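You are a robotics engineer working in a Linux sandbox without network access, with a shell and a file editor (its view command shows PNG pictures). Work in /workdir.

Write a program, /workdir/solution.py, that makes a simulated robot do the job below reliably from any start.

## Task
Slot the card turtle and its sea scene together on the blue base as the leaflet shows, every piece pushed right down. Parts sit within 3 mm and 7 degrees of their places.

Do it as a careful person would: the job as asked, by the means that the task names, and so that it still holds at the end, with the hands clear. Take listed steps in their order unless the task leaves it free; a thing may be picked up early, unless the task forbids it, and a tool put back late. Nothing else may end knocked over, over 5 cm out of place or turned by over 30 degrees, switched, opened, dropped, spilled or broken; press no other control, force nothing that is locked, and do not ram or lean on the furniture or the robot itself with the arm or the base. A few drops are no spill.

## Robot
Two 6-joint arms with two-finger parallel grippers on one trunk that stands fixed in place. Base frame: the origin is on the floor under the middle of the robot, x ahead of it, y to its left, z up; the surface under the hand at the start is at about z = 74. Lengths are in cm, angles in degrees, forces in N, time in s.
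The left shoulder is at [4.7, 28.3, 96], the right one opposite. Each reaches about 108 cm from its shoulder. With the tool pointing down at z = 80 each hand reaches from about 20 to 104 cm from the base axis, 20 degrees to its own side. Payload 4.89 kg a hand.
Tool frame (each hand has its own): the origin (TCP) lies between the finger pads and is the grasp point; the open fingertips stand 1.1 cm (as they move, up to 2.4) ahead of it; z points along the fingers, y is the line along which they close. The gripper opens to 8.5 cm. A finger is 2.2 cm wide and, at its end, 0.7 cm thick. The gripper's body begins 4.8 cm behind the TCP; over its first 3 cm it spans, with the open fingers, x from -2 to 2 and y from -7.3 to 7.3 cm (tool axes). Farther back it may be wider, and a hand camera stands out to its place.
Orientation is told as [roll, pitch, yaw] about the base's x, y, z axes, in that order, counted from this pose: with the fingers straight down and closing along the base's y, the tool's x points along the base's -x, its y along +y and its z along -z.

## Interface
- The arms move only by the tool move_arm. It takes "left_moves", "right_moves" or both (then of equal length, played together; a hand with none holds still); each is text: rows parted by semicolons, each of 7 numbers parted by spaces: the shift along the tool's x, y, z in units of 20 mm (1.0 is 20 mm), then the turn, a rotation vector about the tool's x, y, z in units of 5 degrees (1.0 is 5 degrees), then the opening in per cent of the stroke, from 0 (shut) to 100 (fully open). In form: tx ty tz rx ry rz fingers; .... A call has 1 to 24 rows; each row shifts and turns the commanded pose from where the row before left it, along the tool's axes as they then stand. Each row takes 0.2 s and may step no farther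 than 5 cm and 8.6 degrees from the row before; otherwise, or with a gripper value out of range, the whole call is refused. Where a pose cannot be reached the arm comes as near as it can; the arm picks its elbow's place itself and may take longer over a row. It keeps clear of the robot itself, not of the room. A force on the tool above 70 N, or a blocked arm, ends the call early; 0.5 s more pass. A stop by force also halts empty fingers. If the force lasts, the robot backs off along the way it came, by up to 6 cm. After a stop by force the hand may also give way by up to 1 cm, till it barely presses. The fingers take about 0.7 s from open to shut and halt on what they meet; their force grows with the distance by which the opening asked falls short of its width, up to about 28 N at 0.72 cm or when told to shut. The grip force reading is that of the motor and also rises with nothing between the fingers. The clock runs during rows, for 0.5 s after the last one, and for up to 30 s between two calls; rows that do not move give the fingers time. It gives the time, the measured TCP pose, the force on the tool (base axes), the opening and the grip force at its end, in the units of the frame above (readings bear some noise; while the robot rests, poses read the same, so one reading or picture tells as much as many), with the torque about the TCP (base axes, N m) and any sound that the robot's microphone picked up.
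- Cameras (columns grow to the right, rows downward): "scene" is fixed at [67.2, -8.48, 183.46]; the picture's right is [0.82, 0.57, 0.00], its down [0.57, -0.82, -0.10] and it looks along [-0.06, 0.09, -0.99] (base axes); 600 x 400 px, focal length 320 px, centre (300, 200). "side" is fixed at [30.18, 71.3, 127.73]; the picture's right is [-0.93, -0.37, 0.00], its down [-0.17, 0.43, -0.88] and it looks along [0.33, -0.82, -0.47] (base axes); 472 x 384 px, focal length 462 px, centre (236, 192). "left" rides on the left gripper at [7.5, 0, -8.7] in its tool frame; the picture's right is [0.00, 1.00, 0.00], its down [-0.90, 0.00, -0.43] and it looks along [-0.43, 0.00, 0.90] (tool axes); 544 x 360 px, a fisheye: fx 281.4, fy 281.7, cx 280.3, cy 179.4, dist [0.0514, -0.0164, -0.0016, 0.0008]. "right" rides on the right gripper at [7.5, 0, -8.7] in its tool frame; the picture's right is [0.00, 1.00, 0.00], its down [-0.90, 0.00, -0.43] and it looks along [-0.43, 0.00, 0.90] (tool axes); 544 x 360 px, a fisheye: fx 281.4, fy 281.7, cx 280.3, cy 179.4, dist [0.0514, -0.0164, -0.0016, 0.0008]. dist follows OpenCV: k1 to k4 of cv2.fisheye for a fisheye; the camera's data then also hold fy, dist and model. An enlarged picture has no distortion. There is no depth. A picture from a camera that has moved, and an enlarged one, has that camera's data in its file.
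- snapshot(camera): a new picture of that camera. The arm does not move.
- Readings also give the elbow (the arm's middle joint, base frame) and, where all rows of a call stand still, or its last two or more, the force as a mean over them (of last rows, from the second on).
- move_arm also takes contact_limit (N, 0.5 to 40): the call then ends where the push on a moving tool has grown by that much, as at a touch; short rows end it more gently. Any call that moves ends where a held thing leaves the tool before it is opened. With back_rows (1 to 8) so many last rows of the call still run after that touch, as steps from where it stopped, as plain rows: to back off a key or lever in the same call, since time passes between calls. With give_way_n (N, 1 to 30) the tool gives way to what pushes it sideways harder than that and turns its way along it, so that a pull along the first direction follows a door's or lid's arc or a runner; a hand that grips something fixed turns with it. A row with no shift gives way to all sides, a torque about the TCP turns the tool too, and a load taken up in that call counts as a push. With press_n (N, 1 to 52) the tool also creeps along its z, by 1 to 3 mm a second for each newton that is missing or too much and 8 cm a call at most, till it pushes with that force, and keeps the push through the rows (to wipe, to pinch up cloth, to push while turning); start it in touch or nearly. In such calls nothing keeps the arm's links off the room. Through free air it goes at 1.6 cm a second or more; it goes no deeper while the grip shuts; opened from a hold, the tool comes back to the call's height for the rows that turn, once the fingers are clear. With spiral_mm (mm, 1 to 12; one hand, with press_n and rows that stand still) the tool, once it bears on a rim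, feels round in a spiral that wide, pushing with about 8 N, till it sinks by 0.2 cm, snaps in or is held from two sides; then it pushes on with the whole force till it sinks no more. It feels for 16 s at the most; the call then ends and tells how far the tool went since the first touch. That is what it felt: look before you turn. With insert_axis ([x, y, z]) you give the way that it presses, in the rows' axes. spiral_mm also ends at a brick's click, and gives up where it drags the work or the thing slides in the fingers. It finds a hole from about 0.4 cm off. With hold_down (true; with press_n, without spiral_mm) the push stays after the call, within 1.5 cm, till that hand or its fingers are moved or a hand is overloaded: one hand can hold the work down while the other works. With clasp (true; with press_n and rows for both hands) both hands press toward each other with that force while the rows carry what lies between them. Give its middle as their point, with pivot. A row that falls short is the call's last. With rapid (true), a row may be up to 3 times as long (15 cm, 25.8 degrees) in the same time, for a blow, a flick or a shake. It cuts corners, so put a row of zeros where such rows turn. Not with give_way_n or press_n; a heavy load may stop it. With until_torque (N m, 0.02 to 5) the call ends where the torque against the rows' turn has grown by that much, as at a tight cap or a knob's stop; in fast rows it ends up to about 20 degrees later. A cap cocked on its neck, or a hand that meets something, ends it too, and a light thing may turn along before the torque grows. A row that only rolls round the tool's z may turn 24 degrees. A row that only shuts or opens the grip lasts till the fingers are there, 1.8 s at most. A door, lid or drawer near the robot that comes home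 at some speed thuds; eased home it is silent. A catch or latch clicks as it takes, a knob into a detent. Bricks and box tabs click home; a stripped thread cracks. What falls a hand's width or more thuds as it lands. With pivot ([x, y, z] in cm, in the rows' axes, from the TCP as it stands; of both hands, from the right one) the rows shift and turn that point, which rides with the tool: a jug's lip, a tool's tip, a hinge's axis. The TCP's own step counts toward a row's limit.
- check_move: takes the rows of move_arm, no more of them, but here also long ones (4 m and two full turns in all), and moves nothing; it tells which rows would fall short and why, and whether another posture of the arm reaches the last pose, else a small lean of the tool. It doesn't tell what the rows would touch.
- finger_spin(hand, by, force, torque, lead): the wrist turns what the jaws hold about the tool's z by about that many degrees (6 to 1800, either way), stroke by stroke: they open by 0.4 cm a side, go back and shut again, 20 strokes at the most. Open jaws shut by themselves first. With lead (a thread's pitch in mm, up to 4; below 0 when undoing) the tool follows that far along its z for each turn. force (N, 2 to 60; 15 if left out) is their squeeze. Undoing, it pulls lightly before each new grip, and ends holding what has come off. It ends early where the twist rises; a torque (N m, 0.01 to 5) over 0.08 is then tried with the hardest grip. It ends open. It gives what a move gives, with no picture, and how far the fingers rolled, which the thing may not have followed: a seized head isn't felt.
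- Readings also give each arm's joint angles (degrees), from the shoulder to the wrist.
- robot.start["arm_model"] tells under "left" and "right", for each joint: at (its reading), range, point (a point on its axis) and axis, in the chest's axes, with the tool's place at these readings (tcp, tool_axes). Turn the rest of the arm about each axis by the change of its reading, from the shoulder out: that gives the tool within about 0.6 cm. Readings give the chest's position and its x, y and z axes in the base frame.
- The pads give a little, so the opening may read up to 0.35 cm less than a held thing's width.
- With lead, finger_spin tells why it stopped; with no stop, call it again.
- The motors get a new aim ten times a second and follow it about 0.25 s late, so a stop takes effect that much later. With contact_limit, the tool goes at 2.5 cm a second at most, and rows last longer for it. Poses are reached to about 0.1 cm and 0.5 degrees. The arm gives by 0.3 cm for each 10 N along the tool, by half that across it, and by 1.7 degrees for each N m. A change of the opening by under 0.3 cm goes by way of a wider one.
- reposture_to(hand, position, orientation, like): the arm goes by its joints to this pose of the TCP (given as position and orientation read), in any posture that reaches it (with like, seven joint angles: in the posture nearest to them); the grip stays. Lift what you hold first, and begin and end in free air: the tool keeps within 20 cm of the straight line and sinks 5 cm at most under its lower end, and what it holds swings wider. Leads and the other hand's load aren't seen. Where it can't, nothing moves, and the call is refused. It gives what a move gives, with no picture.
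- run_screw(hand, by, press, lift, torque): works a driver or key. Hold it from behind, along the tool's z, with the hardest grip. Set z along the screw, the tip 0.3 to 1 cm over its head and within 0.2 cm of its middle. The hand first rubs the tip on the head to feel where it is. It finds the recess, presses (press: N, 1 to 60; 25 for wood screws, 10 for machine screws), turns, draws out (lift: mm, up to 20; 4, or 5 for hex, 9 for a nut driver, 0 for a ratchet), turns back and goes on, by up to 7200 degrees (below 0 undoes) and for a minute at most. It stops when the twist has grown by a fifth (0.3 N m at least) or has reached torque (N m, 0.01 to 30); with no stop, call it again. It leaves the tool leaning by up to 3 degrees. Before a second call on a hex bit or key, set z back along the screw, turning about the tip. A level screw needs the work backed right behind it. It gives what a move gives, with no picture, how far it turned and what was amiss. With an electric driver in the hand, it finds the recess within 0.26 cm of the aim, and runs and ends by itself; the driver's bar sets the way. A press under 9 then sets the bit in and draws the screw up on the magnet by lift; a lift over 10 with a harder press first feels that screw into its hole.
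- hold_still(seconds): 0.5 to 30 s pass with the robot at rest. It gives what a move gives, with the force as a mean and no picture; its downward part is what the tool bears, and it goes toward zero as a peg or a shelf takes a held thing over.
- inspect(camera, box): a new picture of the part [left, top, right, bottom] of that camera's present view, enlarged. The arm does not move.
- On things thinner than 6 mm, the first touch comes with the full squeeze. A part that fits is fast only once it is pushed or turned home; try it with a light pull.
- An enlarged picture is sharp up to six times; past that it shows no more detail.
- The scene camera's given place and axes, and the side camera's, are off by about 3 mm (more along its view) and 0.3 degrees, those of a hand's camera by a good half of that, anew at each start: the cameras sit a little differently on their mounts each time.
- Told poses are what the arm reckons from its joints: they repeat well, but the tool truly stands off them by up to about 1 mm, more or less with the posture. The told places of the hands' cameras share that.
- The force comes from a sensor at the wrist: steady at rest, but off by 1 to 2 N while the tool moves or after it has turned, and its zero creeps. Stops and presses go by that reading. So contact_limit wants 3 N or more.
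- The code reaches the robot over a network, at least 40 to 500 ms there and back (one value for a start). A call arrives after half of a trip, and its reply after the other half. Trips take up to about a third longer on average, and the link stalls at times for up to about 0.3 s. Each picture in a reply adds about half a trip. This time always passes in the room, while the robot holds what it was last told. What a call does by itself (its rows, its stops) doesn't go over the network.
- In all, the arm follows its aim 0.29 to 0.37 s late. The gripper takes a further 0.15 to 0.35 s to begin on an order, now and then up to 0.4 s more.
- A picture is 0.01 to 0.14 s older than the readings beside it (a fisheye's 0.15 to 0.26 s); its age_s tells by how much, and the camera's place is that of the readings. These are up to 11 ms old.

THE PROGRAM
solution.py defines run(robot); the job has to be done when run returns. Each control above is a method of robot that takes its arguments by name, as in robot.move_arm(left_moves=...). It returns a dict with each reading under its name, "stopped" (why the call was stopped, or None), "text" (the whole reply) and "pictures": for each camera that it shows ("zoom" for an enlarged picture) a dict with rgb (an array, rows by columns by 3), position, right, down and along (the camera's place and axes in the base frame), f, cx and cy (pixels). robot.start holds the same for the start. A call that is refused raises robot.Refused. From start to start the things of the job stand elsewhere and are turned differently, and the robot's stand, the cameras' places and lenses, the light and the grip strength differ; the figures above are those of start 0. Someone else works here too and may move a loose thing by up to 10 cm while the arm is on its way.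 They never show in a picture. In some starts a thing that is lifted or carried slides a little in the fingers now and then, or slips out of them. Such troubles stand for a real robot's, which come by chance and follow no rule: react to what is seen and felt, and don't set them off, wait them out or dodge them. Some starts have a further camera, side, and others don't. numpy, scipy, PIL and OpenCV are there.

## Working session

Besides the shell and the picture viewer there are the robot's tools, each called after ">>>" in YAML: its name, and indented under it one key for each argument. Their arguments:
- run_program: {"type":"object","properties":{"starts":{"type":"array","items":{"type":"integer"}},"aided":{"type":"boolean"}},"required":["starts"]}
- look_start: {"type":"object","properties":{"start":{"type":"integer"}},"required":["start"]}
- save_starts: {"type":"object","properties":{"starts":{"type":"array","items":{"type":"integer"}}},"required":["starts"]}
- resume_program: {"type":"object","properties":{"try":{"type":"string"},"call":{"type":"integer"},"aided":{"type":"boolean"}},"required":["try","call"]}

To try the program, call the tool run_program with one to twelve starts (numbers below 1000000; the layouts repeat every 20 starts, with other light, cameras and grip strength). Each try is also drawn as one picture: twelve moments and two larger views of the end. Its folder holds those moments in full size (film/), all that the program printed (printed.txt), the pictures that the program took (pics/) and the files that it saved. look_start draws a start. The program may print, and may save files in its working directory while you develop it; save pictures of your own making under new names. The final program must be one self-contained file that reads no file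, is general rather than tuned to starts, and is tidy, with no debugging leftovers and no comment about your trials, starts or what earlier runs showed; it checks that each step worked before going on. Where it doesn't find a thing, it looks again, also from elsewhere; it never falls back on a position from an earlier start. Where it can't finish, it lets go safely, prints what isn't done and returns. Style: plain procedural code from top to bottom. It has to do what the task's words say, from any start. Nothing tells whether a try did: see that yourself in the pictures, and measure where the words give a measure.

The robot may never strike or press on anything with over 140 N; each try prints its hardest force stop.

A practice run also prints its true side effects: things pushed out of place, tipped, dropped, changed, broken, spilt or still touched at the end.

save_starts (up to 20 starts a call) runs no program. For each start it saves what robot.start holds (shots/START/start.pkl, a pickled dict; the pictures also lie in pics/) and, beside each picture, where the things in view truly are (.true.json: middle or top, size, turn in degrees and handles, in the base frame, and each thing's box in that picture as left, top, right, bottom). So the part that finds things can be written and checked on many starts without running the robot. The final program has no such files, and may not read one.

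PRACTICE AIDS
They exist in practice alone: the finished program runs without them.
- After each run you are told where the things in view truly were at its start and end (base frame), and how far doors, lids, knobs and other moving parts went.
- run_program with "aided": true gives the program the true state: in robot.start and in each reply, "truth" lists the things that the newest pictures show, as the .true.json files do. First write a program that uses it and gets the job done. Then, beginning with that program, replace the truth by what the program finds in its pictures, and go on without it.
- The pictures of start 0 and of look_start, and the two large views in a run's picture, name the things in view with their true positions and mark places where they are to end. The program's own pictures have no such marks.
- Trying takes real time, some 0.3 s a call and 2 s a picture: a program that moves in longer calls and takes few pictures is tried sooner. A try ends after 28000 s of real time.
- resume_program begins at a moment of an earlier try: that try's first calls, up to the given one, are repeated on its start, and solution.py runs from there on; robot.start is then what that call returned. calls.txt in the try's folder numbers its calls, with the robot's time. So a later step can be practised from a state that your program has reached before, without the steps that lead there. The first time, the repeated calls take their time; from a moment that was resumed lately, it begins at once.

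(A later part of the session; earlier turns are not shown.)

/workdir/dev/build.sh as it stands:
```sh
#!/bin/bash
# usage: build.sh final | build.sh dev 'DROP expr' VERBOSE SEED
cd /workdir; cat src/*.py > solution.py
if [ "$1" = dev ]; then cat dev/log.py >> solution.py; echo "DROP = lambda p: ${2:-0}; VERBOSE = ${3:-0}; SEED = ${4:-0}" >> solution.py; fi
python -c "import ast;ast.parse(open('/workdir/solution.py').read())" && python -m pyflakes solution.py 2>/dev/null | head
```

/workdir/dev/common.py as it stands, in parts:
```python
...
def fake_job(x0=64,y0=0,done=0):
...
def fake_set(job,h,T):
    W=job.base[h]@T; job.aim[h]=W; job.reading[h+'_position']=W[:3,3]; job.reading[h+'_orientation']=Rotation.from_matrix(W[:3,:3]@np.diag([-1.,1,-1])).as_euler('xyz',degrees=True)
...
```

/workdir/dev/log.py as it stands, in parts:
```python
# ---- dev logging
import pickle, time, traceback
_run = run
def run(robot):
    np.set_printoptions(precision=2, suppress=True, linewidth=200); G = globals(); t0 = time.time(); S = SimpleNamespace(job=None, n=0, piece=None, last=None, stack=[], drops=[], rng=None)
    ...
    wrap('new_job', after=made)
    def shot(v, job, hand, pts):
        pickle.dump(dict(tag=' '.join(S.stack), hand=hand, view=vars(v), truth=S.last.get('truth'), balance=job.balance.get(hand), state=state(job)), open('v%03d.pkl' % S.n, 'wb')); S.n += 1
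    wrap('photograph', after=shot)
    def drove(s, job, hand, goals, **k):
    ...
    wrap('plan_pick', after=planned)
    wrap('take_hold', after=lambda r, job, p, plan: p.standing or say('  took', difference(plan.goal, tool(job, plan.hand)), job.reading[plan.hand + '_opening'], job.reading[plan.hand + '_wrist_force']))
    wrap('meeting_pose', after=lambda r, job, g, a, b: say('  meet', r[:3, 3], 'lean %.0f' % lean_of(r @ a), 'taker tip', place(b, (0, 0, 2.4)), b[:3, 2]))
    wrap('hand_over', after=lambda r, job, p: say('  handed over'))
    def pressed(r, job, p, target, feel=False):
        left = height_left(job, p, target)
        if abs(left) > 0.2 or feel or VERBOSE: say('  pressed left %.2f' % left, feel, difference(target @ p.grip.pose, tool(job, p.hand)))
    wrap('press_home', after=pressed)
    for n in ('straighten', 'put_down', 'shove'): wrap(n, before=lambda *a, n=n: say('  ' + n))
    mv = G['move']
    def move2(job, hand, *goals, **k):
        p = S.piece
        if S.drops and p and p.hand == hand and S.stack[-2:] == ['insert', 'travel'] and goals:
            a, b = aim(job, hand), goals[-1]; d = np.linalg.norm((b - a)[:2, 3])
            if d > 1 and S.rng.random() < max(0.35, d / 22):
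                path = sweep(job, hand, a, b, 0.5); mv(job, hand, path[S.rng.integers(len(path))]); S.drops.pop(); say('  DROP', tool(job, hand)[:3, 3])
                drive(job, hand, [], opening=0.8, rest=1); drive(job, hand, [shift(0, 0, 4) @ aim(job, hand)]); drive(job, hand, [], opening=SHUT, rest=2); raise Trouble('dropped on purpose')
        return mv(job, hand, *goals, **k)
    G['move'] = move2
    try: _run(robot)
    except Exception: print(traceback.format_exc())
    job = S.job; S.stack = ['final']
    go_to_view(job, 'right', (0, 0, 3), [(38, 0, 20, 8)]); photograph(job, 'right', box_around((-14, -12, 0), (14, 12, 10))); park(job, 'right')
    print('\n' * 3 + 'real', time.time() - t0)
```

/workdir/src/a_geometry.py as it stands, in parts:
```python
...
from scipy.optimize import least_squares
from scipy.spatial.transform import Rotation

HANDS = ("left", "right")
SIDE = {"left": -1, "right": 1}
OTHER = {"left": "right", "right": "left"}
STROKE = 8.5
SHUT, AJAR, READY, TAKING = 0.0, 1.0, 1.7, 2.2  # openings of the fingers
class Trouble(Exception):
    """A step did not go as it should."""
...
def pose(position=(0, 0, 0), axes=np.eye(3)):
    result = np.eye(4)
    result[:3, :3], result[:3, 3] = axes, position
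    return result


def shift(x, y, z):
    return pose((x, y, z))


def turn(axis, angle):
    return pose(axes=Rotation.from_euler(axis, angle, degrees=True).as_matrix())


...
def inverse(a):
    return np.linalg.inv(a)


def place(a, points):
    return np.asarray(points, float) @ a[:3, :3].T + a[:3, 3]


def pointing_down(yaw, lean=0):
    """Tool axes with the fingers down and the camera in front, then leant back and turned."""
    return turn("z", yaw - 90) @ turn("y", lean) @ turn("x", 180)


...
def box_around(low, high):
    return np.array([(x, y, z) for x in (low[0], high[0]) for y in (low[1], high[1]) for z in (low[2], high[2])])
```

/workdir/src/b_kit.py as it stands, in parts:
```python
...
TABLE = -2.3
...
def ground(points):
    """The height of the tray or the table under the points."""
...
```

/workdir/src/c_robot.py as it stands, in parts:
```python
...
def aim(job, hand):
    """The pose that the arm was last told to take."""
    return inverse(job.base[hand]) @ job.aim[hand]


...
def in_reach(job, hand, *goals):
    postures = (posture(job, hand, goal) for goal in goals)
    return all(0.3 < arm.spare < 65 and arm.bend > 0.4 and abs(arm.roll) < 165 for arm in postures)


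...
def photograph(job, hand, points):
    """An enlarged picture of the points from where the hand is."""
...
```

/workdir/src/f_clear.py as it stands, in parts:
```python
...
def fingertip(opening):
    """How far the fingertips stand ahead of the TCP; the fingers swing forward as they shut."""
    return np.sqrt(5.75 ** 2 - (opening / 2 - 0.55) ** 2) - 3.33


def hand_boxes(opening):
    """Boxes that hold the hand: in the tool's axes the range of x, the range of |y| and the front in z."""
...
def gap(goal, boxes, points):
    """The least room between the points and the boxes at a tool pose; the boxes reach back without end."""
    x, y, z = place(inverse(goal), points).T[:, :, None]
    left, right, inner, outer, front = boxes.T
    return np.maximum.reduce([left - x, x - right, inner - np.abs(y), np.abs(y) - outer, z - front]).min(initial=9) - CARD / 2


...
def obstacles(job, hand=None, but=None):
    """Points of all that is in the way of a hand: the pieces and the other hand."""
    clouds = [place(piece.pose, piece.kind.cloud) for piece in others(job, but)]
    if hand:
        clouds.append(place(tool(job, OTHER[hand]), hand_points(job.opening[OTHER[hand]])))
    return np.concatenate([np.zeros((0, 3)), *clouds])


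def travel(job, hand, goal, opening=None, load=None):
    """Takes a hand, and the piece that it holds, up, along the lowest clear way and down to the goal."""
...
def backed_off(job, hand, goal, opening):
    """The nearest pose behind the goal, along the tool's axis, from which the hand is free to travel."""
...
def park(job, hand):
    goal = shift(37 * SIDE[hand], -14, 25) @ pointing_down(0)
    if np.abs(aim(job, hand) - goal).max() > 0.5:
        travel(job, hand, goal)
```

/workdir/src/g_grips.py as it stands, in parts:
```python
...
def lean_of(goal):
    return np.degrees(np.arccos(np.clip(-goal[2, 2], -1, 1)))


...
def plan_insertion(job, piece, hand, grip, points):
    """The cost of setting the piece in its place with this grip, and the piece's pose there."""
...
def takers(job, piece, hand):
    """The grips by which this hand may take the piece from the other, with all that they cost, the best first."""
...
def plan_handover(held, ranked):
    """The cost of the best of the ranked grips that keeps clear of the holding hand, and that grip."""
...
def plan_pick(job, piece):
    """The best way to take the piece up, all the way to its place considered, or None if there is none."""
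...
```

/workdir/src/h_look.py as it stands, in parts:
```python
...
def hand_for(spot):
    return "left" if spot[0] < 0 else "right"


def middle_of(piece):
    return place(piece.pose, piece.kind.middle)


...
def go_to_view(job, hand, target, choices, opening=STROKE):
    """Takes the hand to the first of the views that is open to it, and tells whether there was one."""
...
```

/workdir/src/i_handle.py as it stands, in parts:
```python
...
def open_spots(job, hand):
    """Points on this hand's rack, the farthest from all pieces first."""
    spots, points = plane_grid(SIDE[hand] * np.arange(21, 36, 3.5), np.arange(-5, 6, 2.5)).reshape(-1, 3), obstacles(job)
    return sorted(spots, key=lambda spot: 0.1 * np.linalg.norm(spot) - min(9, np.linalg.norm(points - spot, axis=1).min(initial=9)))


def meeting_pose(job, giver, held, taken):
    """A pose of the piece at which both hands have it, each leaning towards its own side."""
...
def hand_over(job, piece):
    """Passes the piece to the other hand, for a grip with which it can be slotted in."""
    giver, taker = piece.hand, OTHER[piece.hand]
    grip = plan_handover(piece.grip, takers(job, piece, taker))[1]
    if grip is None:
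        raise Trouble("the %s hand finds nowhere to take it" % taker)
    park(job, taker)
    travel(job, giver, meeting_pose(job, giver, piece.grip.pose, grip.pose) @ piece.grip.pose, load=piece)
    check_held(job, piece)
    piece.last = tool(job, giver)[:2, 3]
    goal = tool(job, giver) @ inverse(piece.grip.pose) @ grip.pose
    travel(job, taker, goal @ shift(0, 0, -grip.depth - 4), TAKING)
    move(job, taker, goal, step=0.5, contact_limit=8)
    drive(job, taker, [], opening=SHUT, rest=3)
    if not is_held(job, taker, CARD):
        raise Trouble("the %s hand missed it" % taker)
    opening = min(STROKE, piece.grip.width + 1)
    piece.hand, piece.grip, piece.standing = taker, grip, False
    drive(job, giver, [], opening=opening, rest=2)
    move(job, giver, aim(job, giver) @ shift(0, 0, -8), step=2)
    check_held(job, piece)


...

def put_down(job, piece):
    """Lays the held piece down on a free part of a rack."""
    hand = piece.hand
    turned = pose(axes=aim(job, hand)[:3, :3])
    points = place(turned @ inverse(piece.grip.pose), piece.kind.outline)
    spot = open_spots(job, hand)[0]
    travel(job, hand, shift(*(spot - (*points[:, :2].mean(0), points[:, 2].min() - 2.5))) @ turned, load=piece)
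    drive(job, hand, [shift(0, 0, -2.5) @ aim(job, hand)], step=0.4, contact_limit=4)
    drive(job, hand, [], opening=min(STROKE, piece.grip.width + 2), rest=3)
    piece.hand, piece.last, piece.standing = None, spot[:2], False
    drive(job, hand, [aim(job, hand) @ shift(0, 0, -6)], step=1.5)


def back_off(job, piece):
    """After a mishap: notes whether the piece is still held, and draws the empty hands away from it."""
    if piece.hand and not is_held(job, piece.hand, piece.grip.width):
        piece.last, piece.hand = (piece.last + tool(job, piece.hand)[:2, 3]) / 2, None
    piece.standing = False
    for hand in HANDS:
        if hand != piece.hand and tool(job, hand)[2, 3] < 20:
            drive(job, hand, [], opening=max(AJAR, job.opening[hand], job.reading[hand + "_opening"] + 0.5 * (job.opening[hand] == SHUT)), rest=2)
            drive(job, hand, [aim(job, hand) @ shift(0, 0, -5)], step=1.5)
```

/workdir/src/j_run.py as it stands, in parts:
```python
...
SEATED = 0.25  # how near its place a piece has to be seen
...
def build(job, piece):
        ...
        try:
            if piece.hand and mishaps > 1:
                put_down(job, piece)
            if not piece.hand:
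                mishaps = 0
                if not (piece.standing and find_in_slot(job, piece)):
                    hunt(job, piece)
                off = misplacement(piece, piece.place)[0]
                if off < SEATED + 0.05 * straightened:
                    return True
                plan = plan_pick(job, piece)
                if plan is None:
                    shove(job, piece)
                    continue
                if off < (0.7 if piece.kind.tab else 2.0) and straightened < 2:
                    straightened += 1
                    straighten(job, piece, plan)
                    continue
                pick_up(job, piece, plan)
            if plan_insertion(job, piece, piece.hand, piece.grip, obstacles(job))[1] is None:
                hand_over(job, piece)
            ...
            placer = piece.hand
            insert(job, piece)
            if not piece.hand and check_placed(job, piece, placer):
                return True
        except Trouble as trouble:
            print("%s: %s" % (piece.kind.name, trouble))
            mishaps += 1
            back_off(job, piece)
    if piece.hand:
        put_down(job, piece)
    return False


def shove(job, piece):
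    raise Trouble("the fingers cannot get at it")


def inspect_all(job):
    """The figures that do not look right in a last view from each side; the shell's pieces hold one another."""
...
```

```bash
cd /workdir && python - <<'EOF'
s=open('src/i_handle.py').read()
a=s.index('def put_down('); b=s.index('def back_off(')
s=s[:a]+'''def put_down(job, piece):
    """Lays the held piece down on a free part of a rack."""
    hand, goals = piece.hand, []
    park(job, OTHER[hand])
    for spot in open_spots(job, hand)[:5]:
        for heading in (0, 90, -90, 180):
            turned = turn("z", heading) @ pose(axes=aim(job, hand)[:3, :3])
            points = place(turned @ inverse(piece.grip.pose), piece.kind.outline)
            goals.append(shift(*(spot - (*points[:, :2].mean(0), points[:, 2].min() - 2.5))) @ turned)
    goal = next((goal for goal in goals if in_reach(job, hand, goal)), goals[0])
    travel(job, hand, goal, load=piece)
    drive(job, hand, [shift(0, 0, -2.5) @ goal], step=0.4, contact_limit=4)
    drive(job, hand, [], opening=piece.grip.width + 2, rest=3)
    piece.hand, piece.last, piece.standing = None, goal[:2, 3], False
    drive(job, hand, [aim(job, hand) @ shift(0, 0, -6)], step=1.5)


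def drag(job, piece):
    """Slides a piece that the fingers cannot get at towards free space, under the shut fingertips."""
    hand, points = hand_for(middle_of(piece)), obstacles(job, but=piece)
    own, boxes, tree = place(piece.pose, piece.kind.cloud), hand_boxes(SHUT), cKDTree(obstacles(job, but=piece))
    spots = sorted(place(piece.pose, piece.kind.inside[::3]), key=lambda spot: np.linalg.norm(spot - own.mean(0)))
    touches = [shift(*spot) @ pointing_down(SIDE[hand] * yaw) @ shift(0, 0, -fingertip(SHUT)) for spot in spots for yaw in (0, 45, 90, -45)]
    ways = []
    for way in [turn("z", angle)[:3, 0] * length for angle in range(0, 360, 30) for length in (2, 4, 7)]:
        passed = [own + way * part for part in (0.25, 0.5, 0.75, 1)]
        room = [tree.query(cloud)[0].min() for cloud in (own, *passed)]
        blocked = min(room) < min(room[0], 0.6) - 0.1 or any(np.any(ground(cloud) > cloud[:, 2] + 0.3) for cloud in passed)
        if not blocked and np.mean(ground(passed[-1]) > TABLE) >= np.mean(ground(own) > TABLE):
            ways.append((min(room[-1], 5) + 2 * np.mean(ground(passed[-1]) == 0) - 0.1 * np.linalg.norm(way), way))
    for _, way in sorted(ways, key=lambda entry: -entry[0]):
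        for touch in touches:
            path = [shift(*way * part) @ touch for part in (0, 0.5, 1)]
            if in_reach(job, hand, *path) and all(gap(goal, boxes, points) > 0.2 for goal in path):
                park(job, OTHER[hand])
                travel(job, hand, backed_off(job, hand, touch, SHUT), SHUT)
                drive(job, hand, [shift(0, 0, -1) @ touch], step=0.3, contact_limit=3)
                drive(job, hand, [shift(*way) @ aim(job, hand)], step=0.3, press_n=4)
                move(job, hand, backed_off(job, hand, aim(job, hand), SHUT), step=1.5)
                piece.last = middle_of(piece)[:2] + way[:2]
                return
    raise Trouble("the fingers cannot get at it")


'''+s[b:]
s=s.replace("opening = min(STROKE, piece.grip.width + 1)\n","opening = piece.grip.width + 1\n")
open('src/i_handle.py','w').write(s)
s=open('src/a_geometry.py').read()
s=s.replace("from scipy.spatial.transform","from scipy.spatial import cKDTree\nfrom scipy.spatial.transform")
open('src/a_geometry.py','w').write(s)
s=open('src/j_run.py').read()
s=s.replace('''def shove(job, piece):
    raise Trouble("the fingers cannot get at it")


''','')
s=s.replace("shove(job, piece)","drag(job, piece)")
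s=s.replace('''                if off < SEATED + 0.05 * straightened:
''','''                # A seated arch must never be drawn out again, for it would lift the ribs with it.
                if off < SEATED + straightened * (0.08 if piece.kind.tab else 0.25):
''')
s=s.replace('''    if piece.hand:
        put_down(job, piece)
    return False
''','''    if piece.hand:
        put_down(job, piece)
    return False
''')
s=s.replace('''    for hand in HANDS:
        park(job, hand)
    missing''','''    for hand in HANDS:
        try:
            for piece in job.pieces:
                if piece.hand == hand:
                    put_down(job, piece)
            park(job, hand)
        except (Trouble, robot.Refused) as trouble:
            print("Clearing away: %s" % trouble)
    missing''')
open('src/j_run.py','w').write(s)
s=open('dev/log.py').read()
s=s.replace("'put_down', 'shove'","'put_down', 'drag'")
s=s.replace("""    def shot(v, job, hand, pts):
""","""    def shot(v, job, hand, pts):
        if time.time() - t0 > CAP and S.stack != ['final', 'photograph'] and S.stack != ['final']: raise TimeoutError('dev time cap')
""")
s=s.replace("""    except Exception: print(traceback.format_exc())
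    job = S.job; S.stack = ['final']
    go_to_view(job, 'right', (0, 0, 3), [(38, 0, 20, 8)]); photograph(job, 'right', box_around((-14, -12, 0), (14, 12, 10))); park(job, 'right')
""","""    except TimeoutError: print('TIME CAP'); return
    except Exception: print(traceback.format_exc()); return
    job = S.job; S.stack = ['final']
    if not any(p.hand for p in job.pieces): go_to_view(job, 'right', (0, 0, 3), [(38, 0, 20, 8)]); photograph(job, 'right', box_around((-14, -12, 0), (14, 12, 10))); park(job, 'right')
""")
s=s.replace("print('\\n' * 3 + 'real', time.time() - t0)","print('real', time.time() - t0)")
s=s.replace("import pickle, time, traceback\n","import pickle, time, traceback\nCAP = 2100\n")
# tail padding so that the tool's reply stays short
s+='''_run2 = run
def run(robot):
    _run2(robot); print('.' * 1500)
'''
open('dev/log.py','w').write(s)
EOF
dev/build.sh dev 0 1; cat > dev/t_flat.py <<'EOF'
exec(open('/workdir/dev/common.py').read())
rng=np.random.default_rng(int(sys.argv[1]))
def move(job,hand,*g,**k): fake_set(job,hand,g[-1])
def drive(job,hand,g,**k):
    if g: fake_set(job,hand,g[-1])
from collections import Counter
C=Counter()
for it in range(int(sys.argv[2])):
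    n=int(rng.integers(20)); job=fake_job(*[(64,0),(74,2),(54,7),(69,-8)][it%4],done=n); p=job.pieces[n]; p.standing=False
    a,b=p.pose[:2,3],p.place[:2,3]; pts=obstacles(job,but=p); tree=cKDTree(pts[:,:2])
    for _ in range(300):
        c=a+(b-a)*rng.uniform()+rng.normal(0,2,2); T=shift(*c,0.15)@turn('z',rng.uniform(0,360))@turn('x',rng.choice([0,180]))@shift(*-p.kind.middle)
        o=place(T,p.kind.area)
        if tree.query(o[:,:2])[0].min()>0.3 and np.mean(ground(o)==0)>0.6: break
    else: print('no room',p.kind.name); continue
    p.pose=T; t=time.time(); r=plan_pick(job,p); note=''
    for k in range(2):
        if r is None:
            try: drag(job,p); d=p.last-middle_of(p)[:2]; p.pose=shift(*d,0)@p.pose; r=plan_pick(job,p); note+=' drag %s'%d
            except Trouble: note+=' NODRAG'; break
    C[(bool(r),bool(note))]+=1
    if r: 
        g=plan_handover(r.grip,takers(job,p,OTHER[r.hand]))[1]
        try: m=meeting_pose(job,r.hand,r.grip.pose,g.pose); note+=' meet %s lean %.0f'%(m[:3,3],lean_of(m@r.grip.pose))+(' ok' if plan_insertion(job,p,OTHER[r.hand],g,pts)[1] is not None else ' TWICE')
        except Trouble as e: note+=' NOMEET'
    print(p.kind.name,c,'%.0fs'%(time.time()-t),r and '%s cost %.1f w %.1f d %.2f lean %.0f'%(r.hand,r.cost,r.grip.width,r.grip.depth,lean_of(r.goal)),note,flush=True)
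print(C)
EOF
timeout 500 python dev/t_flat.py 0 40
```

```text
coral [25.7   1.72] 2s right cost 4.1 w 4.0 d 0.15 lean 0  meet [36.14 -5.    7.86] lean 45 ok
large flipper [-9.65 -8.12] 2s left cost 4.0 w 6.0 d 0.15 lean 0  meet [-32.56  -2.02   7.93] lean 45 ok
medium arch [34.19 -6.97] 3s right cost 4.3 w 6.4 d 0.15 lean 0  meet [31.19 -4.11  5.88] lean 45 ok
medium arch [29.9  -5.64] 2s right cost 4.3 w 6.4 d 0.15 lean 0  meet [27.69  0.89  5.88] lean 45 ok
starfish [-13.16  -4.35] 2s left cost 4.0 w 4.3 d 0.15 lean 0  meet [-25.64  -0.     7.86] lean 45 ok
tail [21.03 -9.31] 3s right cost 4.7 w 1.6 d 0.15 lean 0  meet [36.35 -5.    7.65] lean 45 ok
tail [10.64 -1.82] 4s right cost 4.7 w 1.6 d 0.15 lean 0  meet [36.35 -5.    7.65] lean 45 ok
short rib [-10.76  -2.45] 5s left cost 4.1 w 5.5 d 0.15 lean 0  meet [-34.4    0.4    6.09] lean 45 ok
starfish [-10.8   -7.06] 2s left cost 3.9 w 4.3 d 0.15 lean 0  meet [-21.87   0.73   7.86] lean 45 ok
medium arch [-32.78   0.76] 3s left cost 4.3 w 6.4 d 0.15 lean 0  meet [-27.69  -3.89   5.78] lean 45 ok
tail [ 22.29 -10.7 ] 4s right cost 4.6 w 1.6 d 0.15 lean 0  meet [36.35 -5.    7.65] lean 45 ok
tail [ 8.17 -6.64] 4s right cost 4.7 w 3.3 d 0.15 lean 0  meet [36.35 -6.46  7.62] lean 45 ok
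large flipper [-8.98 -7.76] 1s left cost 4.1 w 6.0 d 0.15 lean 0  meet [-32.56  -3.02   7.95] lean 45 ok
small arch [28.38 -8.47] 2s right cost 4.5 w 5.2 d 0.15 lean 0  meet [34.33 -1.6   6.24] lean 45 ok
head [-10.43   0.22] 5s left cost 4.2 w 4.0 d 0.15 lean 0  meet [-34.76   3.     5.74] lean 45 ok
large arch [-33.91   7.23] 3s left cost 4.3 w 6.7 d 0.15 lean 0  meet [-27.97  -1.12   5.49] lean 45 ok
seaweed [-20.01  10.9 ] 2s left cost 4.1 w 4.8 d 0.15 lean 0  meet [-36.45  -2.5    4.05] lean 45 ok
seaweed [-19.51   9.63] 2s left cost 5.5 w 4.8 d 0.15 lean 0  meet [-35.63  -6.09   4.95] lean 45 ok
fish [12.15 -4.34] 2s right cost 4.0 w 4.5 d 0.15 lean 0  meet [22.14  2.91  7.79] lean 45 ok
short rib [-11.33  -2.61] 5s left cost 4.1 w 5.5 d 0.15 lean 0  meet [-34.4    0.4    6.09] lean 45 ok
small flipper [6.27 6.97] 2s right cost 4.7 w 3.9 d 0.15 lean 0  meet [32.71 -4.98  7.8 ] lean 45 ok
medium arch [-29.45  -1.32] 2s left cost 4.3 w 6.3 d 0.15 lean 0  meet [-33.94   7.6    5.88] lean 45 ok
fish [17.03 -6.81] 3s right cost 3.9 w 4.5 d 0.15 lean 0  meet [22.13  5.41  7.79] lean 45 ok
short rib [-31.97  -1.81] 1s None  drag [0. 2.] drag [-2.  0.]
coral [18.33 -2.89] 4s right cost 4.1 w 1.8 d 0.80 lean 0  meet [32.64 -3.    7.86] lean 45 ok
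small arch [-30.58 -10.56] 2s left cost 4.5 w 5.2 d 0.15 lean 0  meet [-33.68   4.79   6.13] lean 45 ok
seaweed [-18.6   10.67] 2s left cost 4.0 w 4.8 d 0.15 lean 0  meet [-36.45  -2.53   4.05] lean 45 ok
medium arch [-11.73  -3.13] 3s left cost 4.4 w 6.3 d 0.15 lean 0  meet [-33.94   5.1    5.88] lean 45 ok
fish [17.98 -0.22] 3s right cost 4.0 w 4.5 d 0.15 lean 0  meet [29.21  5.01  7.79] lean 45 ok
large flipper [18.31  3.88] 3s right cost 4.2 w 4.4 d 0.15 lean 0  meet [36.06 -5.51  7.94] lean 45 ok
small flipper [-8.58 -5.77] 1s left cost 6.2 w 3.5 d 0.15 lean 0  meet [-33.06  -3.96   7.41] lean 45 ok
seaweed [14.03  5.36] 3s left cost 4.6 w 3.0 d 0.15 lean 0  meet [-36.45  -2.5    7.05] lean 45 ok
small arch [12.84 -3.95] 4s right cost 4.3 w 5.2 d 0.77 lean 0  meet [37.83 -6.6   6.24] lean 45 ok
head [-18.33   5.43] 1s left cost 4.0 w 3.1 d 0.15 lean 0  meet [-34.05   2.48   6.45] lean 45 ok
large flipper [-19.42  -9.02] 1s left cost 4.0 w 4.2 d 0.15 lean 0  meet [-32.56  -3.     7.94] lean 45 ok
short rib [-5.59 -5.47] 4s left cost 4.1 w 5.4 d 0.15 lean 0  meet [-29.97  -2.17   9.09] lean 45 ok
medium arch [-33.29  -5.78] 3s left cost 4.3 w 6.3 d 0.15 lean 0  meet [-34.98   5.81   5.88] lean 45 ok
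tail [11.63 -2.92] 5s right cost 4.6 w 1.6 d 0.15 lean 0  meet [36.35 -5.    7.65] lean 45 ok
small arch [-10.25  -3.73] 3s left cost 4.5 w 5.2 d 0.15 lean 0  meet [-34.33   4.1    6.24] lean 45 ok
small arch [-11.78  -6.56] 4s left cost 4.6 w 5.2 d 0.15 lean 0  meet [-34.33   1.1    6.13] lean 45 ok
Counter({(True, False): 39, (False, True): 1})
```

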